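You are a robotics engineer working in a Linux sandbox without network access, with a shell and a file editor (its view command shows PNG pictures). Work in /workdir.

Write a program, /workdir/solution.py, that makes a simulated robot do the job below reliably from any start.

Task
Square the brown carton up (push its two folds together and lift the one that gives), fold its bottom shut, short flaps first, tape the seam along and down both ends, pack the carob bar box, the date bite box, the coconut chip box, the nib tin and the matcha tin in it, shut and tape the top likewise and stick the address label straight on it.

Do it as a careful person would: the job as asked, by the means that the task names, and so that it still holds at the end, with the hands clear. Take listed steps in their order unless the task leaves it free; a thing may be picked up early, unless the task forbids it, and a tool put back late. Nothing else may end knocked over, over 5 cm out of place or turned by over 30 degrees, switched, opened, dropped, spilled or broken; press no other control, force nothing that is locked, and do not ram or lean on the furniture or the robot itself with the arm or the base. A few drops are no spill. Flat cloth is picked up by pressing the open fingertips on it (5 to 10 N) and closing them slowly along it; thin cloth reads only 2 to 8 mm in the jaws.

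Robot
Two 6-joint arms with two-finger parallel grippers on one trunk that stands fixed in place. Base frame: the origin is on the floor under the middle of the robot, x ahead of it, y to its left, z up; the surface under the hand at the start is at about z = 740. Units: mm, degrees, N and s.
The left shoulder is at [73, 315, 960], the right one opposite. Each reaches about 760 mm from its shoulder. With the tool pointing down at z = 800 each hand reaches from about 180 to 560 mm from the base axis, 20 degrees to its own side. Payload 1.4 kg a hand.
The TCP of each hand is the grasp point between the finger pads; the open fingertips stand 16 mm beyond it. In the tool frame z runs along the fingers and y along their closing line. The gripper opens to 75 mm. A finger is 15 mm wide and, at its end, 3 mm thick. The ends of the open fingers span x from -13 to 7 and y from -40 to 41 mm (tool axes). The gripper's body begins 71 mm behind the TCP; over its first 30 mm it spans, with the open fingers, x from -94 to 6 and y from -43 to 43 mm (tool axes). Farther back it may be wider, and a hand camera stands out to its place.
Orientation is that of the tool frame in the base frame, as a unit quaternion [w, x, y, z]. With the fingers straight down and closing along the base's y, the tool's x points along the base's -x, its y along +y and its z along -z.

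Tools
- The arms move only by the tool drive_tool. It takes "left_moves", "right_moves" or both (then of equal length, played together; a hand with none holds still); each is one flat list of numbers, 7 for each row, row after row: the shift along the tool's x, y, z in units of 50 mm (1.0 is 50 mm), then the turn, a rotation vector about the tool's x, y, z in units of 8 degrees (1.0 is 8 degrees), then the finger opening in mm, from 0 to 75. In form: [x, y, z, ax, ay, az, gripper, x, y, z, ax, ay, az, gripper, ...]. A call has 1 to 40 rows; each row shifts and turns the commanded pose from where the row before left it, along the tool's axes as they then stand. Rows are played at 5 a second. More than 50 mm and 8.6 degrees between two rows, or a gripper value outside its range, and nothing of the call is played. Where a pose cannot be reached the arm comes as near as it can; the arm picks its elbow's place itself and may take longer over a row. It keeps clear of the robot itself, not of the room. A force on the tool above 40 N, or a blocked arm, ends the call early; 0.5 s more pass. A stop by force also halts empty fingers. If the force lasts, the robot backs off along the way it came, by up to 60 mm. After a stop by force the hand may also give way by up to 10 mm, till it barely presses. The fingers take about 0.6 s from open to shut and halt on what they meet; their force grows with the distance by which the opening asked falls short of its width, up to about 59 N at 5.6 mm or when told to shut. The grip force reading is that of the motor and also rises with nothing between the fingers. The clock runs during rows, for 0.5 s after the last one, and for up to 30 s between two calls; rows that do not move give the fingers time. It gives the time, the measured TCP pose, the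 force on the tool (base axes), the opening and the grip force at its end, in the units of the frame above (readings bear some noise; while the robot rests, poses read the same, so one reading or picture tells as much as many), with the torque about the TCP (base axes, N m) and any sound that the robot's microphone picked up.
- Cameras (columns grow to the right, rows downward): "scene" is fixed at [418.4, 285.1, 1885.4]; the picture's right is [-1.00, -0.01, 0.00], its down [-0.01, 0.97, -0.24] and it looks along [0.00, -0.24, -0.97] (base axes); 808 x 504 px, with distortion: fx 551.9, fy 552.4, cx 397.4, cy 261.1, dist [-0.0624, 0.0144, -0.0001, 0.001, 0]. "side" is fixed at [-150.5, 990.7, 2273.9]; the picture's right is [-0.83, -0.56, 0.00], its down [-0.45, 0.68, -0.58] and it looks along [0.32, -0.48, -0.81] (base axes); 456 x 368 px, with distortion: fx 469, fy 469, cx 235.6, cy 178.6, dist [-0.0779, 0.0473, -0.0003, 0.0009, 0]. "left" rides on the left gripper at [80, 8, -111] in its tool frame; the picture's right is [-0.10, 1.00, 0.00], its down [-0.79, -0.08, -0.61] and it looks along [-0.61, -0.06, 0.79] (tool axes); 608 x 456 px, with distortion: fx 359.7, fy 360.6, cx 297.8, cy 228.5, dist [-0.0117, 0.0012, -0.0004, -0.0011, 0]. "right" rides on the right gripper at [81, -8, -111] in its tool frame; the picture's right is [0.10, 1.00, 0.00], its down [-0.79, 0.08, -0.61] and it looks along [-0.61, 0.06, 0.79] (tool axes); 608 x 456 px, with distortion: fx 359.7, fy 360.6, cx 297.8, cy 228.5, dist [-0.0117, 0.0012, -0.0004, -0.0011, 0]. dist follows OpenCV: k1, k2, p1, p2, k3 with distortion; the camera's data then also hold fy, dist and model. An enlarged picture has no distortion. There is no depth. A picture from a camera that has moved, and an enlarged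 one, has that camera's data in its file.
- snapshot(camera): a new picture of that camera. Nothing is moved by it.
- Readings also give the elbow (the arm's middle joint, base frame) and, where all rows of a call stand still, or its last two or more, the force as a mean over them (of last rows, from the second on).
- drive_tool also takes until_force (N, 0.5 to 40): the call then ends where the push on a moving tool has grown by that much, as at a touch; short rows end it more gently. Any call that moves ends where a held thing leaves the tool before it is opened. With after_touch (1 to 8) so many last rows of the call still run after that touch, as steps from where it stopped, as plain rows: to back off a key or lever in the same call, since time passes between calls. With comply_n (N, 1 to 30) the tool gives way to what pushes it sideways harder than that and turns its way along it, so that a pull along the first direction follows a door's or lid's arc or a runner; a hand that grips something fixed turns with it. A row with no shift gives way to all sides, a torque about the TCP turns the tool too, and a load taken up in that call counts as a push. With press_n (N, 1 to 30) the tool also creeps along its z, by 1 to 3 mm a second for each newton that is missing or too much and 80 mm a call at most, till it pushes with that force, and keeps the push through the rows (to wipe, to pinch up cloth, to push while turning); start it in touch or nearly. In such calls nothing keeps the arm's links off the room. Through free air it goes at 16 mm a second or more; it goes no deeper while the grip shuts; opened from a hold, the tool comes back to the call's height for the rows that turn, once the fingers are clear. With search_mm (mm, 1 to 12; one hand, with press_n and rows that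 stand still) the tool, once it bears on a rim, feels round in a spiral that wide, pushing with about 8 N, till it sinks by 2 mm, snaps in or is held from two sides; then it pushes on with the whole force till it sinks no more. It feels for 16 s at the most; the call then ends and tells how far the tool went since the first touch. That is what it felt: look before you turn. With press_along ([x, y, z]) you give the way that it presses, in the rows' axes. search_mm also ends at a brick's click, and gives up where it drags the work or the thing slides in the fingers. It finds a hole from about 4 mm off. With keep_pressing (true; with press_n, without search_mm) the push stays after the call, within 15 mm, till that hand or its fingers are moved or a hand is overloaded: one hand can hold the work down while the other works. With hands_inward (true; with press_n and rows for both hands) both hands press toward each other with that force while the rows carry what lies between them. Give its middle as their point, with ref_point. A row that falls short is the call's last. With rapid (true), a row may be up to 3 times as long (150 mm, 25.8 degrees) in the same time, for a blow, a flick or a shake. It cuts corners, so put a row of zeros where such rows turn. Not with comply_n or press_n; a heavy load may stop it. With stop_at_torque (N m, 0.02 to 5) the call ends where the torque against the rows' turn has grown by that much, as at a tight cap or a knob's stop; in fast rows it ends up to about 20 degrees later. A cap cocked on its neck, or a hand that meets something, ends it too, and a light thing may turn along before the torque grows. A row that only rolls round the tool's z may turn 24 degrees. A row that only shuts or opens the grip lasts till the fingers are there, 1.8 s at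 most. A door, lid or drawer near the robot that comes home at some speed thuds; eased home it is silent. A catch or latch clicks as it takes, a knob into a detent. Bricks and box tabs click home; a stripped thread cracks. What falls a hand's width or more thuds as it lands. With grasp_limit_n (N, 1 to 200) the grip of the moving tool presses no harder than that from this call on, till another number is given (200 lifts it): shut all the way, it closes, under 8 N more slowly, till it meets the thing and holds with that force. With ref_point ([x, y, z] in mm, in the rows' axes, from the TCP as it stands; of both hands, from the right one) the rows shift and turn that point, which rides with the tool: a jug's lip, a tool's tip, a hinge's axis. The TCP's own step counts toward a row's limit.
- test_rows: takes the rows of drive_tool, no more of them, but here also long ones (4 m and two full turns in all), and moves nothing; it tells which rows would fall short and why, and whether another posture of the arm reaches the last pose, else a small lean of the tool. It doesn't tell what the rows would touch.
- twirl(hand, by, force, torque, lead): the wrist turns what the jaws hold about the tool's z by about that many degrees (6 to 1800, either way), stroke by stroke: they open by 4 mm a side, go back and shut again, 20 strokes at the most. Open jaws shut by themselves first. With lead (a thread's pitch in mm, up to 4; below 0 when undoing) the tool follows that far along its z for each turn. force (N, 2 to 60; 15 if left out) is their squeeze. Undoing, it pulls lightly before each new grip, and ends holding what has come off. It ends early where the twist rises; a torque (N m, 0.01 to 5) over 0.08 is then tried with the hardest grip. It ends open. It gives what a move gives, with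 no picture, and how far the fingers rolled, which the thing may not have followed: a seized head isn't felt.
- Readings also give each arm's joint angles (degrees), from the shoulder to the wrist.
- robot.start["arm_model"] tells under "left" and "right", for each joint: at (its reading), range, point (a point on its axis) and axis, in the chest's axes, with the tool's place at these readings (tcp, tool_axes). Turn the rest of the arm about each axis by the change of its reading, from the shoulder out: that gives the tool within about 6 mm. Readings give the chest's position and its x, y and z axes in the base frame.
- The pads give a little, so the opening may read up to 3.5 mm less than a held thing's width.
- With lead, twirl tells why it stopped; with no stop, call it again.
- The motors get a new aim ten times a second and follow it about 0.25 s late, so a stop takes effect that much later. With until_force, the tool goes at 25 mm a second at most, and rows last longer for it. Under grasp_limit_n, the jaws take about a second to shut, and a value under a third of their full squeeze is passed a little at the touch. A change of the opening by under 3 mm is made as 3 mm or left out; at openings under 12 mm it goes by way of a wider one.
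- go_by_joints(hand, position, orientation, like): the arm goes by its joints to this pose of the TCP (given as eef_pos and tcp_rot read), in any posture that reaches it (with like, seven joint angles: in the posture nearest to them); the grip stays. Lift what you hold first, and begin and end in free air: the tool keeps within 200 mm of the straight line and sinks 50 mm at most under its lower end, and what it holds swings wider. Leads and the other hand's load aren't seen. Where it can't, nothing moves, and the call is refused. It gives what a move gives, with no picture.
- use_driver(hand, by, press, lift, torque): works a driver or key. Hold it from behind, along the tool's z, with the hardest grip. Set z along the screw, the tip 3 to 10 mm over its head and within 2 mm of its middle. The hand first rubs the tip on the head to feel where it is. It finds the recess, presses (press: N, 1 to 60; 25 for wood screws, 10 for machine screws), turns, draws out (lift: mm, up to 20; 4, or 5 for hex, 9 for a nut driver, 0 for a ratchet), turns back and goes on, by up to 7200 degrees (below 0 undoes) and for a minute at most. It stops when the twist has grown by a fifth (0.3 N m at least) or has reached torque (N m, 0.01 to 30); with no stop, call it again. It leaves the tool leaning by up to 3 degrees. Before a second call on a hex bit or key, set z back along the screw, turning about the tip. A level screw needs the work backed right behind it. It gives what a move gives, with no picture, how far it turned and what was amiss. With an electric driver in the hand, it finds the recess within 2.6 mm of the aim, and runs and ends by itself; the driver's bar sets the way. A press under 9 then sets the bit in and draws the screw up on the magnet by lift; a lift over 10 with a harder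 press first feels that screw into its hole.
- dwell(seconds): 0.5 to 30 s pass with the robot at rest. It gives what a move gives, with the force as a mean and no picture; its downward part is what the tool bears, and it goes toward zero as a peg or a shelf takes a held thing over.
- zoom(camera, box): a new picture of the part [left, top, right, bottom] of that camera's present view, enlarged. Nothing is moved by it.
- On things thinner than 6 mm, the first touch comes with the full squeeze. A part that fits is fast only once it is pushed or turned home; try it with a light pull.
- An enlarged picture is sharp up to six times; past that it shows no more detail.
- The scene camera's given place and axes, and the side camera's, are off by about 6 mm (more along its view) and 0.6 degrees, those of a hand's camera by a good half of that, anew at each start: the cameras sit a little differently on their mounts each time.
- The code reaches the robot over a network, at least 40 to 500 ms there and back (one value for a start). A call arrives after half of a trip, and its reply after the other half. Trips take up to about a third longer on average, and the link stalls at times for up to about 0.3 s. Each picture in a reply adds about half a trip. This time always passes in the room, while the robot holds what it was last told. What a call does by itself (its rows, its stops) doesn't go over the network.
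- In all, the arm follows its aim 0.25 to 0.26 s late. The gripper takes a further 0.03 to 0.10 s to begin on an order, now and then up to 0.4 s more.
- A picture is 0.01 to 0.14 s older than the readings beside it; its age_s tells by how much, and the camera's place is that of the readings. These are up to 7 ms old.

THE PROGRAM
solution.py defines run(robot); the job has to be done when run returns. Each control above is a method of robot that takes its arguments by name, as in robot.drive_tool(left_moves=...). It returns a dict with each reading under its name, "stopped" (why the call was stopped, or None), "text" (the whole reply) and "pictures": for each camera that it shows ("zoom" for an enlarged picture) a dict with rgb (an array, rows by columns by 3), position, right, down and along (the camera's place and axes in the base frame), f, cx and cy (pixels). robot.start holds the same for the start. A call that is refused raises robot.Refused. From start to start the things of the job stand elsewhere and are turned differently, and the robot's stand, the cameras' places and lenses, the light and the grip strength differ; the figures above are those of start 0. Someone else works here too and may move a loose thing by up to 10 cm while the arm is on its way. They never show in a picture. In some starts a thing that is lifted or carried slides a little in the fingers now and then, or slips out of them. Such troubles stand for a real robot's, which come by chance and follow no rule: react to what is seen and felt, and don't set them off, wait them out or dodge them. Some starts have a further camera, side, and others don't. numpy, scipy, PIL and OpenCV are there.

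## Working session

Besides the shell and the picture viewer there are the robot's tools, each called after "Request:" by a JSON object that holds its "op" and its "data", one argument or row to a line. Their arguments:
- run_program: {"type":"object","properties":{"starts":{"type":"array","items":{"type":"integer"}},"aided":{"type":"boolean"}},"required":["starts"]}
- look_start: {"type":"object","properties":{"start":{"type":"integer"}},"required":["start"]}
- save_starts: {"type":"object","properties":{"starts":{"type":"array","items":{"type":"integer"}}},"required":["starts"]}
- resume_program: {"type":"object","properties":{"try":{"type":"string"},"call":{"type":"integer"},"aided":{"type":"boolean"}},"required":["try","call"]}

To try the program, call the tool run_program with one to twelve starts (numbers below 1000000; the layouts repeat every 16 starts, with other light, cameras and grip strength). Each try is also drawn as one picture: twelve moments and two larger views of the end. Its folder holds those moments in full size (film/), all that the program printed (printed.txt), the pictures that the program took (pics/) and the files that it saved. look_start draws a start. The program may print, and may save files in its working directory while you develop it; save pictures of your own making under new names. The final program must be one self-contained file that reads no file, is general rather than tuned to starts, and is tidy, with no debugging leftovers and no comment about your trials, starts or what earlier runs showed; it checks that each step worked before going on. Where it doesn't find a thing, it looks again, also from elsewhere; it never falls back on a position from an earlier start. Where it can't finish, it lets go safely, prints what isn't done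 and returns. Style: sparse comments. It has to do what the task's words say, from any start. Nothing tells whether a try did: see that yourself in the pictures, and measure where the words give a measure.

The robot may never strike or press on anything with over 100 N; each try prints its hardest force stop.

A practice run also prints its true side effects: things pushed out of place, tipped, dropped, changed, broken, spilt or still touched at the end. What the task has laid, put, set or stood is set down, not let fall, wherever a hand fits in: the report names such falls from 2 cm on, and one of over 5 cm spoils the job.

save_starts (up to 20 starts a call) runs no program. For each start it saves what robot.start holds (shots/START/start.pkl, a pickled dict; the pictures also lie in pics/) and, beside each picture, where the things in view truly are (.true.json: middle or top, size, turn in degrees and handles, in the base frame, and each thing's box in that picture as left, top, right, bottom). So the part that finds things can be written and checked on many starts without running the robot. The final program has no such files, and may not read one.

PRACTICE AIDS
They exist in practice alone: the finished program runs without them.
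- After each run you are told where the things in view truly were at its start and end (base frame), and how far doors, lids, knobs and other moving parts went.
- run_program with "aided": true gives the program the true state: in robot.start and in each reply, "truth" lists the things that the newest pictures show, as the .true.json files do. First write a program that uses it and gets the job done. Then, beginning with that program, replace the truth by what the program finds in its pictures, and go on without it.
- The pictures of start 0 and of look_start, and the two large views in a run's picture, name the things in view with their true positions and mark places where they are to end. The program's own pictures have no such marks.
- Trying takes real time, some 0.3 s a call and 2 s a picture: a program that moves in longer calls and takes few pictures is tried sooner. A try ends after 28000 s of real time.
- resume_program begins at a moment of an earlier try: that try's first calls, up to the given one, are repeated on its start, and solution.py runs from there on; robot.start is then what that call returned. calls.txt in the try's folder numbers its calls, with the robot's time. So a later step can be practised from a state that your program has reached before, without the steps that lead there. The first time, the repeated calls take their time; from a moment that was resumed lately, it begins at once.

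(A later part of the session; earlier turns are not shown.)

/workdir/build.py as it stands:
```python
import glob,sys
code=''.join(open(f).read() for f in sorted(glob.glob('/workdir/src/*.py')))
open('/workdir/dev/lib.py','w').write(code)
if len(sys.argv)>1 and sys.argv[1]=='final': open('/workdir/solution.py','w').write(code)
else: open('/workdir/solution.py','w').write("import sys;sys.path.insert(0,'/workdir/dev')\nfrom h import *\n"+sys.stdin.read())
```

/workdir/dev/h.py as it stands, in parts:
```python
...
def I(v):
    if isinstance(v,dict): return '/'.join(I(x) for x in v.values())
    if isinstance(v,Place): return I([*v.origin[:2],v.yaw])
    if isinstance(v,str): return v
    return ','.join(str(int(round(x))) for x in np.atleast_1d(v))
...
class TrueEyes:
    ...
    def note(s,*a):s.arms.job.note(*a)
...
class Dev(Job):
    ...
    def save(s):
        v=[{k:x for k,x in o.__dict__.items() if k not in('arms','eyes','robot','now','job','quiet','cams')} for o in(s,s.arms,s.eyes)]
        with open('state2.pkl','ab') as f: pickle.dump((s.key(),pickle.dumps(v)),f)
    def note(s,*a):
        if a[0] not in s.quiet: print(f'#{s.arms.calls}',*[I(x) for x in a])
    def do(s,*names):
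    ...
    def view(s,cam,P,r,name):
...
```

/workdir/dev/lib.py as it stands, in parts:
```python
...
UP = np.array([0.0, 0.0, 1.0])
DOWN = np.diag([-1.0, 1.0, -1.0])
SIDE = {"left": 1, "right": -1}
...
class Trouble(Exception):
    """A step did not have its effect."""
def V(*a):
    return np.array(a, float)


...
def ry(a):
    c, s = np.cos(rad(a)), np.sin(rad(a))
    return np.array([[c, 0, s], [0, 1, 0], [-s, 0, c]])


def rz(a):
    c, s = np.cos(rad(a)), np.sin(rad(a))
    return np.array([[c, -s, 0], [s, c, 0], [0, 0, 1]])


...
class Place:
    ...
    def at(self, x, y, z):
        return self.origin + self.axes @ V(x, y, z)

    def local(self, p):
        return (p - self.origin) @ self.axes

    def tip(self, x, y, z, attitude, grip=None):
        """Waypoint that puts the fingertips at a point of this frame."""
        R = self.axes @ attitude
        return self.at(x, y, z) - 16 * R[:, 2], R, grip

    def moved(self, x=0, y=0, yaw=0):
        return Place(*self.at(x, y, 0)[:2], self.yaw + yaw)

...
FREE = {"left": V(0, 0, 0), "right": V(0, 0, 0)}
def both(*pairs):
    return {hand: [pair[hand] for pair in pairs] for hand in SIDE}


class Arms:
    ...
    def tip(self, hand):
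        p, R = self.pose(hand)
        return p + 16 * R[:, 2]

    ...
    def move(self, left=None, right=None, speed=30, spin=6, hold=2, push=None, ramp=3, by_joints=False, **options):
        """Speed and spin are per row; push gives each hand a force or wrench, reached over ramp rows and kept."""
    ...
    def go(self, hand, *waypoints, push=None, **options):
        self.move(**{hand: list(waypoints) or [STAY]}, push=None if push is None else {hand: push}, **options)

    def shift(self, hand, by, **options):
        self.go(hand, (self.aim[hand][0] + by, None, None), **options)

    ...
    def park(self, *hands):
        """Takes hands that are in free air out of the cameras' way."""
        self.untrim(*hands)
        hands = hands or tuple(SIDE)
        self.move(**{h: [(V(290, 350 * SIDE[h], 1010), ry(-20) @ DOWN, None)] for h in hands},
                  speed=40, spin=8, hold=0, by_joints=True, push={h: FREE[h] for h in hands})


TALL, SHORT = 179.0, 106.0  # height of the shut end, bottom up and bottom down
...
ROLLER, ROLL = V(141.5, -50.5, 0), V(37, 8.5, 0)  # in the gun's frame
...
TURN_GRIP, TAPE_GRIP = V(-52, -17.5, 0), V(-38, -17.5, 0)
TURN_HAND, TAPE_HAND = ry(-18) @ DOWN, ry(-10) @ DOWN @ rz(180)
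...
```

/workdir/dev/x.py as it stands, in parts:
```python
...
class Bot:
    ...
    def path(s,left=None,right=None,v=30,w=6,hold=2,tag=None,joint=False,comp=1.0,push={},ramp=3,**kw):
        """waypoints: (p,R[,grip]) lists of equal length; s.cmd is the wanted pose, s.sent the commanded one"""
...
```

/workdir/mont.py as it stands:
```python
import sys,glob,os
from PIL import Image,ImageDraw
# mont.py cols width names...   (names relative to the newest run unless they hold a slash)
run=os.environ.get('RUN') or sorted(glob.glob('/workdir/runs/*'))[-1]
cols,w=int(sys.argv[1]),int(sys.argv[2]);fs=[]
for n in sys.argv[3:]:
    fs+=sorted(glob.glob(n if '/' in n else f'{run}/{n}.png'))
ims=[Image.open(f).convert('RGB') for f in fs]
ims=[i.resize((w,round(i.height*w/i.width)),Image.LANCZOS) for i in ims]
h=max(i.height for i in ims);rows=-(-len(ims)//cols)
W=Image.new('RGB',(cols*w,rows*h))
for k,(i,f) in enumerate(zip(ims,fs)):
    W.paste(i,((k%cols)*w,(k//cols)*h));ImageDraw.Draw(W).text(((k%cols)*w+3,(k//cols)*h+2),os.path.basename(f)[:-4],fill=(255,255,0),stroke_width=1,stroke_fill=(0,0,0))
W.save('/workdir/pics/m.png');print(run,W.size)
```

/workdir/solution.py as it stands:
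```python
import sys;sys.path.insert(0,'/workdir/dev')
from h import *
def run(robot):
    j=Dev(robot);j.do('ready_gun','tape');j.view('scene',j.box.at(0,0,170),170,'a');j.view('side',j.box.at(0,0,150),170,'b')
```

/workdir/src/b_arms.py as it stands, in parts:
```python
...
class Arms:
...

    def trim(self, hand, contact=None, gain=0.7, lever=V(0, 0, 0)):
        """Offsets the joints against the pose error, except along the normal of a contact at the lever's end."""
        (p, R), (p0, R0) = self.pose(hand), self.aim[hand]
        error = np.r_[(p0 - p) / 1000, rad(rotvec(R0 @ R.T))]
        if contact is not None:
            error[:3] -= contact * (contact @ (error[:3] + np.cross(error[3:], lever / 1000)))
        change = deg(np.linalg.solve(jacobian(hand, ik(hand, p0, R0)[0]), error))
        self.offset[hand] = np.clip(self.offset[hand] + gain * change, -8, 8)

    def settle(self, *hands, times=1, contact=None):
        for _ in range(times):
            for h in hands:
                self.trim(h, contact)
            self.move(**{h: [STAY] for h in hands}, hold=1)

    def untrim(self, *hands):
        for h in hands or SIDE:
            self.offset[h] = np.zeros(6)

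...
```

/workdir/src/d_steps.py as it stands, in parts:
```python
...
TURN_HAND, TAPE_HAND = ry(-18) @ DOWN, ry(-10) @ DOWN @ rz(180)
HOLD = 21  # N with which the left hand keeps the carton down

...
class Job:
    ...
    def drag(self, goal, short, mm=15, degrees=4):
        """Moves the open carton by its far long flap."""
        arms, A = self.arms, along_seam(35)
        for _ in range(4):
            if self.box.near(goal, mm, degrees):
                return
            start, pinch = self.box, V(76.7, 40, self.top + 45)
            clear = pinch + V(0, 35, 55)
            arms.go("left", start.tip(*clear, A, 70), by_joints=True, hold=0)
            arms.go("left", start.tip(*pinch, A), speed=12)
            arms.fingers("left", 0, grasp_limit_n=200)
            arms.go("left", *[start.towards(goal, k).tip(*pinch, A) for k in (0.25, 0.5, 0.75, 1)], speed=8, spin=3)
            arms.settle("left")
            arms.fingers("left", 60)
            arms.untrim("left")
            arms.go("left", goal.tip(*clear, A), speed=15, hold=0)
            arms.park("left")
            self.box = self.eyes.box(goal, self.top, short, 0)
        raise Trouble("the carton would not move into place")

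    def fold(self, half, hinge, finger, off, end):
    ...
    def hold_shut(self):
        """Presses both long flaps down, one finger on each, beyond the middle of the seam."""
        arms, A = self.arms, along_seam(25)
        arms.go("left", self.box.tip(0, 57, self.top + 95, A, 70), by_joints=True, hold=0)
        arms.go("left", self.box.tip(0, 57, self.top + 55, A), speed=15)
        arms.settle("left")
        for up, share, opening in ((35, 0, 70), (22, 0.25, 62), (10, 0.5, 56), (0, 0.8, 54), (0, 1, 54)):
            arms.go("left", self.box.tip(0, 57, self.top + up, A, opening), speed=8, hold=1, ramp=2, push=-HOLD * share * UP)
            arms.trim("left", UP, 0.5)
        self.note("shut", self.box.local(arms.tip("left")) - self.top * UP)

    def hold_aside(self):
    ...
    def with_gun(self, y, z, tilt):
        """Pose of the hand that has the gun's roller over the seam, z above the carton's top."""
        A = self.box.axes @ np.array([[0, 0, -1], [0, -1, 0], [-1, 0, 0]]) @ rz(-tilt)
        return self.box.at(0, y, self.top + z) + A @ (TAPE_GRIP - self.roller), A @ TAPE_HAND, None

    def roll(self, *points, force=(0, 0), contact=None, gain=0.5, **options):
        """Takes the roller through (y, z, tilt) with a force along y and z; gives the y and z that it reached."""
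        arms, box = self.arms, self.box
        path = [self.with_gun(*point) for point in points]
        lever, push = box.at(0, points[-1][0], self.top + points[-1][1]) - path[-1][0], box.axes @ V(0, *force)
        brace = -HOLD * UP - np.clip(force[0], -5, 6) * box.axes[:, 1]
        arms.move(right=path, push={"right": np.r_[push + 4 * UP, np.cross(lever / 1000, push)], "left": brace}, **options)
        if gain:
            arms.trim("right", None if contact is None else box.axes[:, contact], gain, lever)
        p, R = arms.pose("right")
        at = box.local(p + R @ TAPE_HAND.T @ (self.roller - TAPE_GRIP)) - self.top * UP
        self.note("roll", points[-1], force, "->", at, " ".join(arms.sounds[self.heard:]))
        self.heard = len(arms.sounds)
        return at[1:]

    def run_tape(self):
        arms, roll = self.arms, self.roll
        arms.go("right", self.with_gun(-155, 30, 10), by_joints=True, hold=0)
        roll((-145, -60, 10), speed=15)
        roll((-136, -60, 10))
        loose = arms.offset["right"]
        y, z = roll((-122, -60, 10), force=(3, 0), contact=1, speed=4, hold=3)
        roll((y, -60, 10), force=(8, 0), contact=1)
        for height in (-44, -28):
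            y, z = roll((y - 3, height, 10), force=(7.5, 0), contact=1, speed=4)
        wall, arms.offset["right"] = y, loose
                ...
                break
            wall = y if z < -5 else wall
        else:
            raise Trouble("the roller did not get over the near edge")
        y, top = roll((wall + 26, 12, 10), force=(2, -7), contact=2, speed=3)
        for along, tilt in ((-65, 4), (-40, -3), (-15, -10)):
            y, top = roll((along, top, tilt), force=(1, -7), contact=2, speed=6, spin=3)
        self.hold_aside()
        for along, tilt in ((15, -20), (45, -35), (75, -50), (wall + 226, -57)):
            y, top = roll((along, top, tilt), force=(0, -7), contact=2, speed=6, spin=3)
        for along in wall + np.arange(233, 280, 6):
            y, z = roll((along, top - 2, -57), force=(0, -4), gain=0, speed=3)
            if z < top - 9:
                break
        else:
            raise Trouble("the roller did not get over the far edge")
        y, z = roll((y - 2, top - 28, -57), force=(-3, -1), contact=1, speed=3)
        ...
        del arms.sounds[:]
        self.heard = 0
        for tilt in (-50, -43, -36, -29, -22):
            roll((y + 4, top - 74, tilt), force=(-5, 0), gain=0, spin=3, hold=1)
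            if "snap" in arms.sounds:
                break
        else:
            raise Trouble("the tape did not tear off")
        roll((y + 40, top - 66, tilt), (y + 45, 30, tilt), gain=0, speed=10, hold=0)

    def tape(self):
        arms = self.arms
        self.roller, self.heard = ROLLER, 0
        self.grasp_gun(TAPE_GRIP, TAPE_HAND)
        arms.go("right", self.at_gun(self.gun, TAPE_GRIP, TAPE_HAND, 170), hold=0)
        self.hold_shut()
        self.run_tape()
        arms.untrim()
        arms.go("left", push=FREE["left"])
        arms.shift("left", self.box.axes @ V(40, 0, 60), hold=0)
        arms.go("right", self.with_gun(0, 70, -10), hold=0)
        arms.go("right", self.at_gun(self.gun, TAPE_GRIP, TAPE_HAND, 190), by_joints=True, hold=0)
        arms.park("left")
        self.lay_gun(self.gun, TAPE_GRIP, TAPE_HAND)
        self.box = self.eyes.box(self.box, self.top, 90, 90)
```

Request:
{"op": "resume_program", "data": {
  "try": "066_start9",
  "call": 99,
  "aided": true
}}

```text
start 9: the program crashed; ended at 249 s after 48 calls; force stops 0; side effects: parcel back bottom is still touched; parcel front bottom is still touched; tape gun is still touched; picture: runs/070_start9/film.png
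truly, at the start (base frame, mm): brown carton middle [396.0, -24.0, 742.0], turned -99.0 degrees; carob bar box middle [319.0, 270.0, 764.0], turned -92.0 degrees; brown carton inside top [352.0, -18.0, 818.0], turned -99.0 degrees; date bite box middle [399.0, 267.0, 766.0], turned -92.0 degrees; coconut chip box middle [474.0, 265.0, 766.0], turned -92.0 degrees; nib tin middle [547.0, 308.0, 767.0], turned -92.0 degrees; matcha tin middle [544.0, 218.0, 767.0], turned -92.0 degrees; address label middle [749.0, -386.0, 815.0], turned -64.0 degrees; brown carton front bottom flap middle [308.0, -11.0, 742.0], turned to 0.0 degrees (shut 90.0, open 0.0); brown carton left bottom flap middle [317.0, 23.0, 748.0], turned to 0.0 degrees (shut 90.0, open 0.0); brown carton back bottom flap middle [285.0, -159.0, 751.0], turned to 0.0 degrees (shut 90.0, open 0.0); brown carton left wall middle [401.0, 10.0, 748.0], turned to 2.0 degrees (shut 90.0, open 0.0); brown carton back wall middle [373.0, -172.0, 751.0], turned to 178.0 degrees (shut 90.0, open 0.0); brown carton front top flap middle [484.0, -38.0, 742.0], turned to 0.0 degrees (shut 90.0, open 0.0); brown carton left top flap middle [485.0, -3.0, 748.0], turned to 0.0 degrees (shut 90.0, open 0.0); brown carton back top flap middle [461.0, -186.0, 751.0], turned to 0.0 degrees (shut 90.0, open 0.0)
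truly, at the end (base frame, mm): carob bar box middle [319.0, 270.0, 764.0], turned -92.0 degrees; date bite box middle [399.0, 267.0, 766.0], turned -92.0 degrees; coconut chip box middle [474.0, 265.0, 766.0], turned -92.0 degrees; nib tin middle [547.0, 308.0, 767.0], turned -92.0 degrees; matcha tin middle [544.0, 218.0, 767.0], turned -92.0 degrees; address label middle [749.0, -386.0, 815.0], turned -64.0 degrees; brown carton left bottom flap middle [387.0, 14.0, 913.0], turned to 90.1 degrees (shut 90.0, open 0.0); red tape gun middle [499.0, -42.0, 1079.0], turned -25.0 degrees; brown carton back bottom flap middle [471.0, 15.0, 917.0], turned to 90.3 degrees (shut 90.0, open 0.0); brown carton front bottom flap middle [435.0, -54.0, 917.0], turned to 90.3 degrees (shut 90.0, open 0.0); brown carton left wall middle [353.0, 32.0, 866.0], turned to 89.6 degrees (shut 90.0, open 0.0); brown carton back wall middle [488.0, 49.0, 866.0], turned to 90.4 degrees (shut 90.0, open 0.0); brown carton right bottom flap middle [518.0, -53.0, 913.0], turned to 90.1 degrees (shut 90.0, open 0.0); brown carton left top flap middle [354.0, 32.0, 782.0], turned to 1.3 degrees (shut 90.0, open 0.0); brown carton back top flap middle [488.0, 48.0, 778.0], turned to 0.4 degrees (shut 90.0, open 0.0); brown carton right top flap middle [552.0, -71.0, 782.0], turned to -0.0 degrees (shut 90.0, open 0.0)
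truly, parts that move: brown carton front bottom flap turns from 90 (shut) to 0 (open) degrees: 0 at the start, 0 to 90.3 on the way, 90.3 at the end; brown carton left bottom flap turns from 90 (shut) to 0 (open) degrees: 0 at the start, 0 to 90.1 on the way, 90.1 at the end; brown carton back bottom flap turns from 90 (shut) to 0 (open) degrees: 0 at the start, 0 to 90.3 on the way, 90.3 at the end; brown carton left wall turns from 90 (shut) to 0 (open) degrees: 2 at the start, 2 to 89.6 on the way, 89.6 at the end; brown carton back wall turns from 90 (shut) to 0 (open) degrees: 178 at the start, 90.4 to 178 on the way, 90.4 at the end; brown carton front top flap turns from 90 (shut) to 0 (open) degrees: 0 at the start, -0.8 to 0 on the way, -0.8 at the end; brown carton left top flap turns from 90 (shut) to 0 (open) degrees: 0 at the start, 0 to 1.3 on the way, 1.3 at the end; brown carton back top flap turns from 90 (shut) to 0 (open) degrees: 0 at the start, 0 to 0.4 on the way, 0.4 at the end
## 146 left hand out of reach, approached as far as the arm can: row 1 (row 1: the arm would meet the other arm; short by 21.0 mm and 4.0 degrees)
Traceback (most recent call last):
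  File "/workdir/dev/lib.py", line 162, in call
    reply = getattr(self.robot, control)(**arguments)
Refused: it found no way there; nothing moved

During handling of the above exception, another exception occurred:

Traceback (most recent call last):
  File "solution.py", line 4, in run
    j=Dev(robot);j.do('ready_gun','tape');j.view('scene',j.box.at(0,0,170),170,'a');j.view('side',j.box.at(0,0,150),170,'b')
                 ~~~~^^^^^^^^^^^^^^^^^^^^
  File "/workdir/dev/h.py", line 87, in do
    getattr(s,n)();s.save();print(f"== {n} done #{s.arms.calls} t{s.arms.now['time_s']:.0f}")
    ~~~~~~~~~~~~^^
  File "/workdir/dev/lib.py", line 671, in tape
    self.run_tape()
    ~~~~~~~~~~~~~^^
  File "/workdir/dev/lib.py", line 643, in run_tape
    self.hold_aside()
    ~~~~~~~~~~~~~~~^^
  File "/workdir/dev/lib.py", line 595, in hold_aside
    arms.go("left", push=FREE["left"])
    ~~~~~~~^^^^^^^^^^^^^^^^^^^^^^^^^^^
  File "/workdir/dev/lib.py", line 268, in go
    self.move(**{hand: list(waypoints) or [STAY]}, push=None if push is None else {hand: push}, **options)
    ~~~~~~~~~^^^^^^^^^^^^^^^^^^^^^^^^^^^^^^^^^^^^^^^^^^^^^^^^^^^^^^^^^^^^^^^^^^^^^^^^^^^^^^^^^^^^^^^^^^^^^
  File "/workdir/dev/h.py", line 30, in move
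    super().move(left,right,**kw);s.job.save()
    ~~~~~~~~~~~~^^^^^^^^^^^^^^^^^
  File "/workdir/dev/lib.py", line 262, in move
    self.by_joints(h, *self.pose(h))
    ~~~~~~~~~~~~~~^^^^^^^^^^^^^^^^^^
  File "/workdir/dev/lib.py", line 192, in by_joints
    reply = self.call("go_by_joints", hand=hand, position=p.tolist(), orientation=[w, x, y, z])
  File "/workdir/dev/h.py", line 21, in call
    s.calls+=1;r=super().call(control,**kw);s.take(r)
                 ~~~~~~~~~~~~^^^^^^^^^^^^^^
  File "/workdir/dev/lib.py", line 164, in call
    raise Trouble(f"{control} was refused: {refusal}")
lib.Trouble: go_by_joints was refused: it found no way there; nothing moved
```

```bash
cd /workdir; head -32 runs/070_start9/printed.txt | cut -c1-170; python - <<'E'
p='/workdir/dev/h.py';s=open(p).read()
s=s.replace('''            getattr(s,n)();s.save();print(f"== {n} done #{s.arms.calls} t{s.arms.now['time_s']:.0f}")''','''            try: n() if callable(n) else getattr(s,n)()
            except Trouble as e:
                import traceback;print('TROUBLE',s.arms.calls,e,[f.name for f in traceback.extract_tb(e.__traceback__)][1:]);return False
            s.save();print(f"== {getattr(n,'__name__',n)} done #{s.arms.calls} t{s.arms.now['time_s']:.0f}")
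        return True''')
open(p,'w').write(s)
E
python - <<'E'
from PIL import Image
i=Image.open('/workdir/runs/070_start9/film.png');i.crop((0,600,1280,1000)).save('/workdir/pics/m.png')
E
```

```text
resumed at 99 err 5.1
#104 handle 22
  ## 110 right hand out of reach, approached as far as the arm can: row 1 (row 1: the arm can't take that pose from this posture; short by 0.0 mm and 3.0 degrees)
#114 gun 472,-463,63 0
== ready_gun done #114 t187
#119 handle 22
  !! reach 120 right 1 470,-505,947 -35,48,46,87,80,81
#129 shut -1,60,-3
#131 roll -145,-60,10 0,0 -> -4,-131,-91 
#132 roll -136,-60,10 0,0 -> 0,-132,-74 
#133 roll -122,-60,10 3,0 -> 2,-120,-70 
#134 roll -120,-60,10 8,0 -> 5,-116,-65 
#135 roll -123,-44,10 8,0 -> 5,-117,-50 
#136 roll -120,-28,10 8,0 -> 5,-116,-27 rip
#137 roll -118,-14,10 6,0 -> 8,-116,-18 
#138 roll -118,-8,10 6,0 -> 9,-116,-10 rip
#139 roll -118,-2,10 4,0 -> 8,-118,-3 
#140 roll -118,4,10 4,0 -> 10,-109,7 rip
#141 roll -118,10,10 4,0 -> 6,-73,12 
#142 roll -90,12,10 2,-7 -> 7,-70,11 rip
#143 roll -65,11,4 1,-7 -> 8,-69,11 rip
#144 roll -40,11,-3 1,-7 -> 11,-47,12 rip
#145 roll -15,12,-10 1,-7 -> 8,-24,12 rip
  ## 146 left hand out of reach, approached as far as the arm can: row 1 (row 1: the arm would meet the other arm; short by 21.0 mm and 4.0 degrees)
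Traceback (most recent call last):
  File "/workdir/dev/lib.py", line 162, in call
    reply = getattr(self.robot, control)(**arguments)
```

View /workdir/pics/m.png

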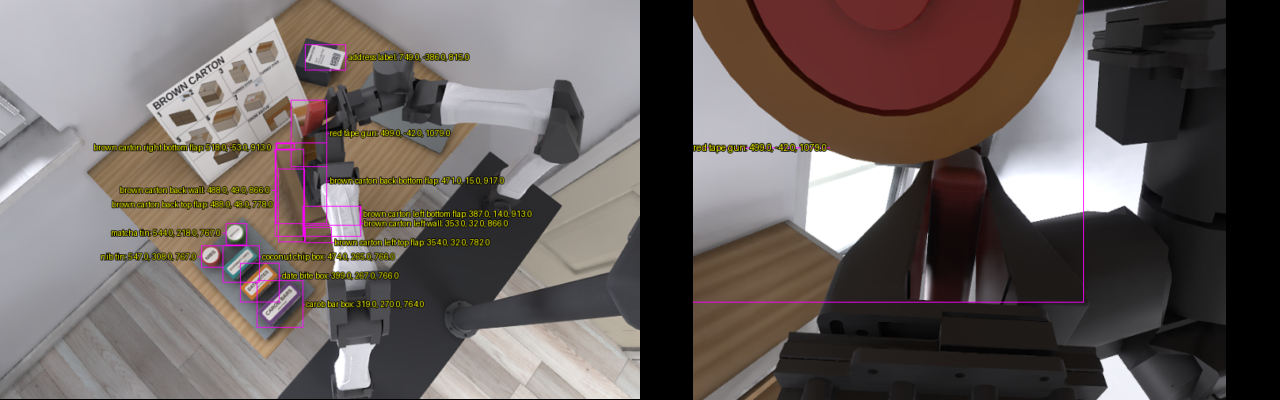

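```bash
cd /workdir; python - <<'E'
p='/workdir/src/d_steps.py';s=open(p).read()
s=s.replace('''        arms.go("left", push=FREE["left"])
        arms.shift("left", self.box.axes @ V(0, 10, 25), speed=10, hold=0)
        arms.go("left", self.box.tip(60''','''        arms.shift("left", self.box.axes @ V(0, 25, 25), speed=6, hold=0, push=FREE["left"])
        arms.go("left", self.box.tip(60''')
a=s.index('        arms.go("right", self.with_gun(-155');b=s.index('        for along, tilt in ((15, -20)')
s=s[:a]+'''        arms.go("right", self.with_gun(-155, 40, 10), by_joints=True, hold=0, push=4 * UP)
        roll((-150, -10, 10), speed=15, gain=0.8)
        roll((-145, -45, 10), speed=10, gain=0.8)
        roll((-136, -62, 10), speed=6)
        loose = arms.offset["right"]
        y, z = roll((-122, -62, 10), force=(3, 0), contact=1, speed=4, hold=3)
        roll((y, -62, 10), force=(8, 0), contact=1)
        for height in (-44, -28, -12):
            y, z = roll((y - 3, height, 10), force=(7.5, 0), contact=1, speed=4)
        wall, arms.offset["right"] = y - 4, loose
        for height in range(-4, 32, 6):
            y, z = roll((wall + np.clip(height, 0, 8), height, 10), force=(1.5, 0), gain=0, speed=3)
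            if y > wall + 10 and z > 0:
                break
        else:
            raise Trouble("the roller did not get over the near edge")
        y, top = roll((max(y, wall + 22), z + 2, 10), force=(1, 0), gain=0, speed=3, hold=0)
        y, top = roll((y + 8, 12, 10), force=(2, -7), contact=2, speed=3)
        for along, tilt in ((wall + 62, 6), (wall + 96, 0)):
            y, top = roll((along, top, tilt), force=(1, -7), contact=2, speed=6, spin=3)
        self.hold_aside()
'''+s[b:]
s=s.replace("((15, -20), (45, -35)","((-5, -10), (20, -22), (45, -35)")
s=s.replace("TAPE_HAND, 170)","TAPE_HAND, 140)").replace("TAPE_HAND, 190)","TAPE_HAND, 150)")
open(p,'w').write(s)
E
python build.py <<'E'
def run(robot):
    j=Dev(robot);j.do('tape');j.view('scene',j.box.at(0,0,170),170,'a');j.view('side',j.box.at(0,0,150),170,'b')
E
```

```text
(no output)
```

Request:
{"op": "resume_program", "data": {
  "try": "070_start9",
  "call": 114,
  "aided": true
}}

```text
start 9: the program ran to its end; ended at 321 s after 71 calls; force stops 0; side effects: none; picture: runs/071_start9/film.png
truly, at the start (base frame, mm): brown carton middle [396.0, -24.0, 742.0], turned -99.0 degrees; carob bar box middle [319.0, 270.0, 764.0], turned -92.0 degrees; brown carton inside top [352.0, -18.0, 818.0], turned -99.0 degrees; date bite box middle [399.0, 267.0, 766.0], turned -92.0 degrees; coconut chip box middle [474.0, 265.0, 766.0], turned -92.0 degrees; nib tin middle [547.0, 308.0, 767.0], turned -92.0 degrees; matcha tin middle [544.0, 218.0, 767.0], turned -92.0 degrees; address label middle [749.0, -386.0, 815.0], turned -64.0 degrees; brown carton front bottom flap middle [308.0, -11.0, 742.0], turned to 0.0 degrees (shut 90.0, open 0.0); brown carton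 left bottom flap middle [317.0, 23.0, 748.0], turned to 0.0 degrees (shut 90.0, open 0.0); brown carton back bottom flap middle [285.0, -159.0, 751.0], turned to 0.0 degrees (shut 90.0, open 0.0); brown carton left wall middle [401.0, 10.0, 748.0], turned to 2.0 degrees (shut 90.0, open 0.0); brown carton back wall middle [373.0, -172.0, 751.0], turned to 178.0 degrees (shut 90.0, open 0.0); brown carton front top flap middle [484.0, -38.0, 742.0], turned to 0.0 degrees (shut 90.0, open 0.0); brown carton left top flap middle [485.0, -3.0, 748.0], turned to 0.0 degrees (shut 90.0, open 0.0); brown carton back top flap middle [461.0, -186.0, 751.0], turned to 0.0 degrees (shut 90.0, open 0.0)
truly, at the end (base frame, mm): brown carton middle [448.0, -106.0, 866.0], turned -28.0 degrees; carob bar box middle [319.0, 270.0, 764.0], turned -92.0 degrees; brown carton inside top [484.0, -38.0, 911.0], turned -28.0 degrees; date bite box middle [399.0, 267.0, 766.0], turned -92.0 degrees; coconut chip box middle [474.0, 265.0, 766.0], turned -92.0 degrees; nib tin middle [547.0, 308.0, 767.0], turned -92.0 degrees; matcha tin middle [544.0, 218.0, 767.0], turned -92.0 degrees; address label middle [749.0, -386.0, 815.0], turned -64.0 degrees; snack board middle [429.0, 266.0, 744.0], turned -92.0 degrees; red tape gun middle [468.0, -463.0, 777.0], turned 64.0 degrees; tape gun board middle [451.0, -444.0, 744.0], turned -77.0 degrees; brown carton front bottom flap middle [466.0, -72.0, 917.0], turned to 90.3 degrees (shut 90.0, open 0.0); brown carton front top flap middle [448.0, -105.0, 778.0], turned to 1.5 degrees (shut 90.0, open 0.0); brown carton left bottom flap middle [420.0, -3.0, 913.0], turned to 90.0 degrees (shut 90.0, open 0.0); brown carton left wall middle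 [387.0, 15.0, 866.0], turned to 89.6 degrees (shut 90.0, open 0.0); brown carton right bottom flap middle [550.0, -73.0, 913.0], turned to 90.0 degrees (shut 90.0, open 0.0)
truly, parts that move: brown carton front bottom flap turns from 90 (shut) to 0 (open) degrees: 0 at the start, 0 to 90.3 on the way, 90.3 at the end; brown carton left bottom flap turns from 90 (shut) to 0 (open) degrees: 0 at the start, 0 to 90.1 on the way, 90 at the end; brown carton back bottom flap turns from 90 (shut) to 0 (open) degrees: 0 at the start, 0 to 90.3 on the way, 90.3 at the end; brown carton left wall turns from 90 (shut) to 0 (open) degrees: 2 at the start, 2 to 89.6 on the way, 89.6 at the end; brown carton back wall turns from 90 (shut) to 0 (open) degrees: 178 at the start, 90.4 to 178 on the way, 90.4 at the end; brown carton front top flap turns from 90 (shut) to 0 (open) degrees: 0 at the start, -0.8 to 1.5 on the way, 1.5 at the end; brown carton left top flap turns from 90 (shut) to 0 (open) degrees: 0 at the start, 0 to 1.3 on the way, 1.3 at the end; brown carton back top flap turns from 90 (shut) to 0 (open) degrees: 0 at the start, -1.9 to 0.1 on the way, -1 at the end
resumed at 114 err 2.3
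#119 handle 22
#129 shut -1,61,-3
  !! reach 129 right 1 646,-121,1130 4,50,31,28,31,-6
#131 roll -150,-10,10 0,0 -> -1,-136,-42 
#132 roll -145,-45,10 0,0 -> 1,-142,-52 
#133 roll -136,-62,10 0,0 -> 0,-136,-65 
#134 roll -122,-62,10 3,0 -> 1,-120,-59 
#135 roll -120,-62,10 8,0 -> 4,-117,-60 
#136 roll -123,-44,10 8,0 -> 4,-117,-44 rip
#137 roll -120,-28,10 8,0 -> 3,-117,-29 rip
#138 roll -120,-12,10 8,0 -> 5,-116,-10 rip
#139 roll -120,-4,10 2,0 -> 5,-116,4 
#140 roll -118,2,10 2,0 -> 4,-113,7 
#141 roll -112,8,10 2,0 -> 4,-96,13 
#142 roll -96,15,10 1,0 -> 0,-78,16 
#143 roll -70,12,10 2,-7 -> 6,-60,12 rip rip
#144 roll -58,12,6 1,-7 -> 7,-59,12 
#145 roll -24,12,0 1,-7 -> 9,-26,12 rip
#151 roll -5,12,-10 0,-7 -> 8,-13,12 rip
#152 roll 20,12,-22 0,-7 -> 10,18,12 rip
#153 roll 45,12,-35 0,-7 -> 12,45,11 rip rip
#154 roll 75,11,-50 0,-7 -> 13,73,9 rip
#155 roll 106,9,-57 0,-7 -> 9,103,8 rip rip
#156 roll 113,6,-57 0,-4 -> 8,113,8 
#157 roll 119,6,-57 0,-4 -> -4,131,-27 
#158 roll 129,-20,-57 -3,-1 -> -5,128,-41 
#159 roll 131,-26,-57 -8,0 -> -4,125,-33 rip
#160 roll 128,-46,-57 -8,0 -> 3,125,-41 rip
#161 roll 128,-66,-57 -8,0 -> 4,125,-63 
#162 roll 129,-66,-50 -5,0 -> 3,126,-61 
#163 roll 129,-66,-43 -5,0 -> 0,126,-64 
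#164 roll 129,-66,-36 -5,0 -> -2,127,-64 snap
#165 roll 170,30,-36 0,0 -> -6,169,23 
#179 gun 468,-463,64 0
#181 box 485,-38,864 62 top -2,-1,-100 fb90 lb90 rb90 ft2 lw90
== tape done #181 t320
```

```bash
cd /workdir; python mont.py 2 520 a b
```

```text
/workdir/runs/071_start9 (1040, 425)
```

View /workdir/pics/m.png

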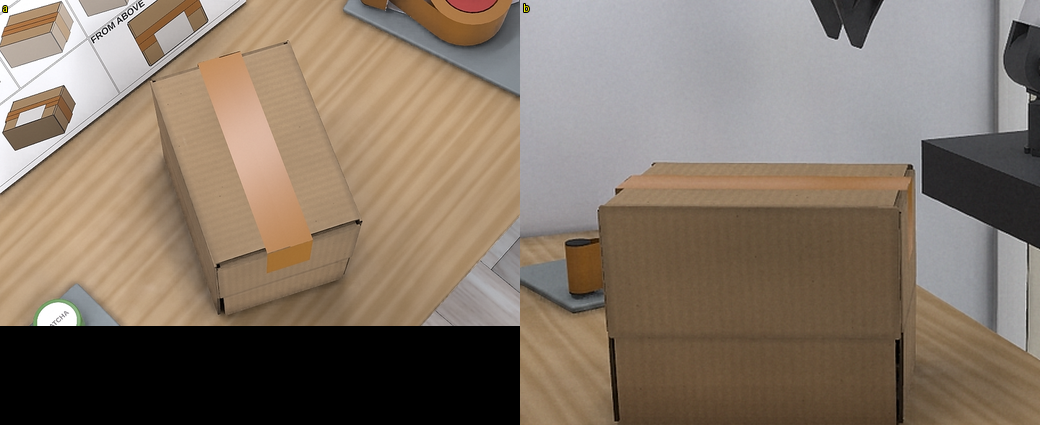

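```bash
cd /workdir; python - <<'E'
p='/workdir/src/b_arms.py';s=open(p).read()
s=s.replace('''    def trim(self, hand, contact=None, gain=0.7, lever=V(0, 0, 0)):
        """Offsets the joints against the pose error, except along the normal of a contact at the lever's end."""''','''    def trim(self, hand, held=(), gain=0.7, lever=V(0, 0, 0)):
        """Offsets the joints against the pose error, except in the directions in which the lever's end is held."""''')
s=s.replace('''        if contact is not None:
            error[:3] -= contact * (contact @ (error[:3] + np.cross(error[3:], lever / 1000)))''','''        for normal in held:
            error[:3] -= normal * (normal @ (error[:3] + np.cross(error[3:], lever / 1000)))''')
s=s.replace('''    def settle(self, *hands, times=1, contact=None):''','''    def settle(self, *hands, times=1):''').replace("self.trim(h, contact)","self.trim(h)")
open(p,'w').write(s)
p='/workdir/src/d_steps.py';s=open(p).read()
s=s.replace('arms.trim("left", UP, 0.5)','arms.trim("left", [UP], 0.5)')
s=s.replace("None if contact is None else box.axes[:, contact]","box.axes.T[[0, contact] if contact else []]")
s=s.replace('''        roll((y + 40, top - 66, tilt), (y + 45, 30, tilt), gain=0, speed=10, hold=0)''','''        roll((y + 40, top - 66, tilt), (y + 45, 40, tilt), (y, 75, -25), gain=0, speed=12, hold=0)''')
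s=s.replace('''        arms.untrim()
        arms.go("left", push=FREE["left"])
        arms.shift("left", self.box.axes @ V(40, 0, 60), hold=0)
        arms.go("right", self.with_gun(0, 70, -10), hold=0)
''','''        arms.untrim("left")
        arms.shift("left", self.box.axes @ V(15, 0, 25), speed=6, hold=0, push=FREE["left"])
        arms.shift("left", self.box.axes @ V(40, 20, 30), hold=0)
        arms.go("right", self.with_gun(0, 85, -10), hold=0)
        arms.untrim("right")
''')
open(p,'w').write(s)
E
python build.py <<'E'
def run(robot):
    j=Dev(robot);B=j.box
    j.view('side',B.at(0,-100,170),50,'a');j.view('side',B.at(0,110,145),60,'b');j.view('scene',B.at(0,-100,179),50,'c');j.view('scene',B.at(0,110,160),60,'d')
E
```

```text
(no output)
```

Request:
{"op": "resume_program", "data": {
  "try": "071_start9",
  "call": 181,
  "aided": true
}}

```text
start 9: the program ran to its end; ended at 321 s after 6 calls; force stops 0; side effects: none; picture: runs/072_start9/film.png
truly, at the start (base frame, mm): brown carton middle [396.0, -24.0, 742.0], turned -99.0 degrees; carob bar box middle [319.0, 270.0, 764.0], turned -92.0 degrees; brown carton inside top [352.0, -18.0, 818.0], turned -99.0 degrees; date bite box middle [399.0, 267.0, 766.0], turned -92.0 degrees; coconut chip box middle [474.0, 265.0, 766.0], turned -92.0 degrees; nib tin middle [547.0, 308.0, 767.0], turned -92.0 degrees; matcha tin middle [544.0, 218.0, 767.0], turned -92.0 degrees; address label middle [749.0, -386.0, 815.0], turned -64.0 degrees; brown carton front bottom flap middle [308.0, -11.0, 742.0], turned to 0.0 degrees (shut 90.0, open 0.0); brown carton left bottom flap middle [317.0, 23.0, 748.0], turned to 0.0 degrees (shut 90.0, open 0.0); brown carton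 back bottom flap middle [285.0, -159.0, 751.0], turned to 0.0 degrees (shut 90.0, open 0.0); brown carton left wall middle [401.0, 10.0, 748.0], turned to 2.0 degrees (shut 90.0, open 0.0); brown carton back wall middle [373.0, -172.0, 751.0], turned to 178.0 degrees (shut 90.0, open 0.0); brown carton front top flap middle [484.0, -38.0, 742.0], turned to 0.0 degrees (shut 90.0, open 0.0); brown carton left top flap middle [485.0, -3.0, 748.0], turned to 0.0 degrees (shut 90.0, open 0.0); brown carton back top flap middle [461.0, -186.0, 751.0], turned to 0.0 degrees (shut 90.0, open 0.0)
truly, at the end (base frame, mm): brown carton middle [448.0, -106.0, 866.0], turned -28.0 degrees; carob bar box middle [319.0, 270.0, 764.0], turned -92.0 degrees; brown carton inside top [484.0, -38.0, 911.0], turned -28.0 degrees; date bite box middle [399.0, 267.0, 766.0], turned -92.0 degrees; coconut chip box middle [474.0, 265.0, 766.0], turned -92.0 degrees; nib tin middle [547.0, 308.0, 767.0], turned -92.0 degrees; matcha tin middle [544.0, 218.0, 767.0], turned -92.0 degrees; address label middle [749.0, -386.0, 815.0], turned -64.0 degrees; snack board middle [429.0, 266.0, 744.0], turned -92.0 degrees; red tape gun middle [468.0, -463.0, 777.0], turned 64.0 degrees; tape gun board middle [451.0, -444.0, 744.0], turned -77.0 degrees; brown carton front bottom flap middle [466.0, -72.0, 917.0], turned to 90.3 degrees (shut 90.0, open 0.0); brown carton front top flap middle [448.0, -105.0, 778.0], turned to 1.5 degrees (shut 90.0, open 0.0); brown carton left bottom flap middle [420.0, -3.0, 913.0], turned to 90.0 degrees (shut 90.0, open 0.0); brown carton left wall middle [387.0, 15.0, 866.0], turned to 89.6 degrees (shut 90.0, open 0.0); brown carton right bottom flap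 middle [550.0, -73.0, 913.0], turned to 90.0 degrees (shut 90.0, open 0.0)
truly, parts that move: brown carton front bottom flap turns from 90 (shut) to 0 (open) degrees: 0 at the start, 0 to 90.3 on the way, 90.3 at the end; brown carton left bottom flap turns from 90 (shut) to 0 (open) degrees: 0 at the start, 0 to 90.1 on the way, 90 at the end; brown carton back bottom flap turns from 90 (shut) to 0 (open) degrees: 0 at the start, 0 to 90.3 on the way, 90.3 at the end; brown carton left wall turns from 90 (shut) to 0 (open) degrees: 2 at the start, 2 to 89.6 on the way, 89.6 at the end; brown carton back wall turns from 90 (shut) to 0 (open) degrees: 178 at the start, 90.4 to 178 on the way, 90.4 at the end; brown carton front top flap turns from 90 (shut) to 0 (open) degrees: 0 at the start, -0.8 to 1.5 on the way, 1.5 at the end; brown carton left top flap turns from 90 (shut) to 0 (open) degrees: 0 at the start, 0 to 1.3 on the way, 1.3 at the end; brown carton back top flap turns from 90 (shut) to 0 (open) degrees: 0 at the start, -1.9 to 0.1 on the way, -1 at the end
resumed at 181 err 2.5
```

```bash
cd /workdir; python mont.py 4 300 a b c d
```

```text
/workdir/runs/072_start9 (1200, 245)
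```

View /workdir/pics/m.png

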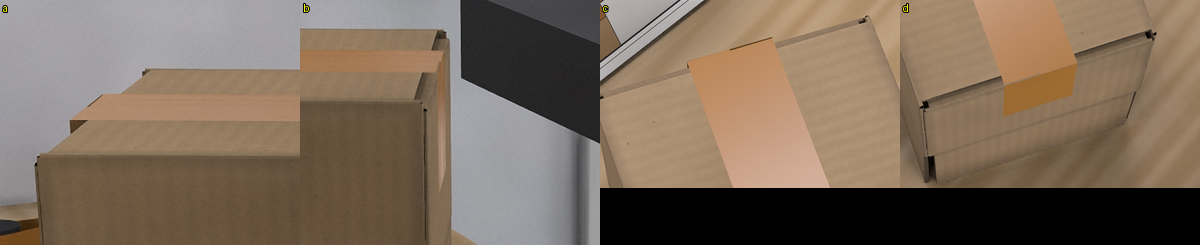

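```bash
cd /workdir; cat >> src/d_steps.py <<'E'

    def clamped(self, place, y, z, gap=-2):
        return {h: place.tip(s * (78.5 + gap), y, z, CLAMP_HAND[h], 0) for h, s in SIDE.items()}

    def clamp(self, y, z, force):
        """Holds the carton between the fingertips of both hands, on its long walls."""
        arms, box = self.arms, self.box
        arms.move(**both(self.clamped(box, y, z + 130, 50)), by_joints=True, hold=0)
        arms.move(**both(self.clamped(box, y, z + 15, 30)), speed=20, hold=0)
        arms.move(**both(self.clamped(box, y, z, 14)), speed=8)
        arms.settle(*SIDE, times=2)
        arms.move(**both(self.clamped(box, y, z)), speed=4, hold=0)
        arms.move(push={h: -s * force * box.axes[:, 0] for h, s in SIDE.items()}, ramp=4, hold=4)

    def unclamp(self, place, y, z):
        arms = self.arms
        arms.move(**both(self.clamped(place, y, z, 3)), push=FREE, ramp=4, hold=3)
        arms.untrim()
        arms.move(**both(self.clamped(place, y, z + 5, 28), self.clamped(place, y, z + 130, 50)), speed=15, hold=0)
        arms.park()

    def turn_over(self):
        """Lifts the carton off centre, so that it swings round, and sets it down on its taped end."""
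        arms, box = self.arms, self.box
        self.clamp(45, 88, 13)
        for y, z in ((55, 120), (80, 160), (110, 185), (130, 204), (125, 186), (90, 180), (45, 162), (10, 133), (-12, 98)):
            arms.move(**both(self.clamped(box, y, z)), speed=8, hold=1)
            for h in SIDE:
                arms.trim(h, [box.axes[:, 0]], 0.4)
            self.note("flip", (y, z), *[box.local(arms.tip(h)) for h in SIDE])
            self.eyes.fit()
        self.unclamp(box, -12, 98)
        self.top = SHORT
        self.box = self.eyes.box(box.moved(y=33), self.top, 0, 0)
E
python - <<'E'
p='/workdir/src/d_steps.py';s=open(p).read()
s=s.replace("HOLD = 21","CLAMP_HAND = {\"left\": rz(210) @ ry(-60) @ DOWN @ rz(-45), \"right\": rz(15) @ ry(-55) @ DOWN @ rz(100)}\nHOLD = 21")
open(p,'w').write(s)
E
python build.py <<'E'
def run(robot):
    j=Dev(robot);j.quiet=('roll',);j.do('tape','turn_over')
E
```

```text
(no output)
```

Request:
{"op": "resume_program", "data": {
  "try": "070_start9",
  "call": 114,
  "aided": true
}}

```text
start 9: the program ran to its end; ended at 289 s after 51 calls; force stops 0; side effects: parcel back bottom is still touched; tape gun is still touched; picture: runs/073_start9/film.png
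truly, at the start (base frame, mm): brown carton middle [396.0, -24.0, 742.0], turned -99.0 degrees; carob bar box middle [319.0, 270.0, 764.0], turned -92.0 degrees; brown carton inside top [352.0, -18.0, 818.0], turned -99.0 degrees; date bite box middle [399.0, 267.0, 766.0], turned -92.0 degrees; coconut chip box middle [474.0, 265.0, 766.0], turned -92.0 degrees; nib tin middle [547.0, 308.0, 767.0], turned -92.0 degrees; matcha tin middle [544.0, 218.0, 767.0], turned -92.0 degrees; address label middle [749.0, -386.0, 815.0], turned -64.0 degrees; brown carton front bottom flap middle [308.0, -11.0, 742.0], turned to 0.0 degrees (shut 90.0, open 0.0); brown carton left bottom flap middle [317.0, 23.0, 748.0], turned to 0.0 degrees (shut 90.0, open 0.0); brown carton back bottom flap middle [285.0, -159.0, 751.0], turned to 0.0 degrees (shut 90.0, open 0.0); brown carton left wall middle [401.0, 10.0, 748.0], turned to 2.0 degrees (shut 90.0, open 0.0); brown carton back wall middle [373.0, -172.0, 751.0], turned to 178.0 degrees (shut 90.0, open 0.0); brown carton front top flap middle [484.0, -38.0, 742.0], turned to 0.0 degrees (shut 90.0, open 0.0); brown carton left top flap middle [485.0, -3.0, 748.0], turned to 0.0 degrees (shut 90.0, open 0.0); brown carton back top flap middle [461.0, -186.0, 751.0], turned to 0.0 degrees (shut 90.0, open 0.0)
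truly, at the end (base frame, mm): carob bar box middle [319.0, 270.0, 764.0], turned -92.0 degrees; brown carton inside top [452.0, -21.0, 911.0], turned -27.0 degrees; date bite box middle [399.0, 267.0, 766.0], turned -92.0 degrees; coconut chip box middle [474.0, 265.0, 766.0], turned -92.0 degrees; nib tin middle [547.0, 308.0, 767.0], turned -92.0 degrees; matcha tin middle [544.0, 218.0, 767.0], turned -92.0 degrees; address label middle [749.0, -386.0, 815.0], turned -64.0 degrees; brown carton back bottom flap middle [470.0, 13.0, 917.0], turned to 90.3 degrees (shut 90.0, open 0.0); red tape gun middle [330.0, 69.0, 1019.0], turned -20.0 degrees; brown carton back wall middle [488.0, 47.0, 866.0], turned to 90.4 degrees (shut 90.0, open 0.0); brown carton left bottom flap middle [387.0, 13.0, 913.0], turned to 90.0 degrees (shut 90.0, open 0.0); brown carton front bottom flap middle [434.0, -55.0, 917.0], turned to 90.3 degrees (shut 90.0, open 0.0); brown carton right bottom flap middle [518.0, -55.0, 913.0], turned to 90.0 degrees (shut 90.0, open 0.0); brown carton left wall middle [353.0, 31.0, 866.0], turned to 89.6 degrees (shut 90.0, open 0.0); brown carton back top flap middle [488.0, 48.0, 778.0], turned to -0.9 degrees (shut 90.0, open 0.0); brown carton left top flap middle [354.0, 30.0, 782.0], turned to 1.3 degrees (shut 90.0, open 0.0)
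truly, parts that move: brown carton front bottom flap turns from 90 (shut) to 0 (open) degrees: 0 at the start, 0 to 90.3 on the way, 90.3 at the end; brown carton left bottom flap turns from 90 (shut) to 0 (open) degrees: 0 at the start, 0 to 90.1 on the way, 90 at the end; brown carton back bottom flap turns from 90 (shut) to 0 (open) degrees: 0 at the start, 0 to 90.3 on the way, 90.3 at the end; brown carton left wall turns from 90 (shut) to 0 (open) degrees: 2 at the start, 2 to 89.6 on the way, 89.6 at the end; brown carton back wall turns from 90 (shut) to 0 (open) degrees: 178 at the start, 90.4 to 178 on the way, 90.4 at the end; brown carton front top flap turns from 90 (shut) to 0 (open) degrees: 0 at the start, -0.8 to 0 on the way, -0.8 at the end; brown carton left top flap turns from 90 (shut) to 0 (open) degrees: 0 at the start, 0 to 1.3 on the way, 1.3 at the end; brown carton back top flap turns from 90 (shut) to 0 (open) degrees: 0 at the start, -0.9 to 0.5 on the way, -0.9 at the end
resumed at 114 err 2.3
#119 handle 22
#129 shut -2,60,-2
  !! reach 129 right 1 646,-121,1130 4,50,31,28,31,-6
TROUBLE 165 the tape did not tear off ['tape', 'run_tape']
```

```bash
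cd /workdir; python - <<'E'
p='/workdir/dev/h.py';s=open(p).read()
s=s.replace("""        if a[0] not in s.quiet: print(f'#{s.arms.calls}',*[I(x) for x in a])""","""        t=' '.join([f'#{s.arms.calls}',*[I(x) for x in a]]);open('log.txt','a').write(t+'\\n')
        if a[0] not in s.quiet and s.quiet!='all': print(t)""")
open(p,'w').write(s)
E
python - <<'E'
import sys,pickle;sys.path.insert(0,'/workdir/dev')
from h import *
f=open('/workdir/runs/073_start9/state2.pkl','rb')
try:
  while 1:
    k,v=pickle.load(f);j,a,e=pickle.loads(v)
    if a['calls']>152:print(a['calls'],I(j['box'].local(a['aim']['right'][0])),I(j['box'].local(k[4:])),I(a['offset']['right']),a['sounds'][-3:])
except EOFError: pass
E
python build.py <<'E'
def run(robot):
    j=Dev(robot);B=j.box;a=j.arms
    j.view('side',B.at(0,130,135),70,'a')
    p,R=a.aim['right'];y,z=(B.local(p+R@TAPE_HAND.T@(ROLLER-TAPE_GRIP))-179*UP)[1:]
    j.roll((y,z,-22),force=(-5,0),gain=0)
    for dy in (10,20,30):
        j.roll((y+dy,z,-22),force=(0,0),gain=0)
    j.view('side',B.at(0,130,135),70,'b')
E
```

```text
153 0,121,357 22,121,359 -1,0,-4,0,-2,2 ['rip', 'rip', 'rip']
154 0,191,331 28,195,333 -1,0,-5,1,-2,1 ['rip', 'rip', 'snap']
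155 0,239,314 31,242,315 -1,1,-5,1,-2,0 ['rip', 'rip', 'snap']
156 0,246,311 32,257,296 -2,1,-6,2,-3,-1 ['rip', 'rip', 'snap']
157 0,260,285 30,260,264 -2,1,-6,2,-3,-1 ['rip', 'rip', 'snap']
158 0,264,279 25,261,267 -1,-1,-5,1,-2,-2 ['rip', 'rip', 'snap']
159 0,261,259 22,260,262 -1,-2,-4,0,-3,-2 ['rip', 'rip', 'snap']
160 0,261,239 23,260,239 -2,-2,-3,0,-4,-1 ['rip', 'rip', 'snap']
161 0,246,254 23,245,254 -2,-2,-4,1,-4,-1 []
162 0,228,267 21,228,268 -2,-2,-4,1,-4,-1 []
163 0,208,278 20,211,280 -2,-2,-4,1,-4,-1 []
164 0,187,286 18,194,297 -2,-2,-4,1,-4,-1 []
165 0,166,292 17,176,311 -2,-2,-4,1,-4,-1 []
```

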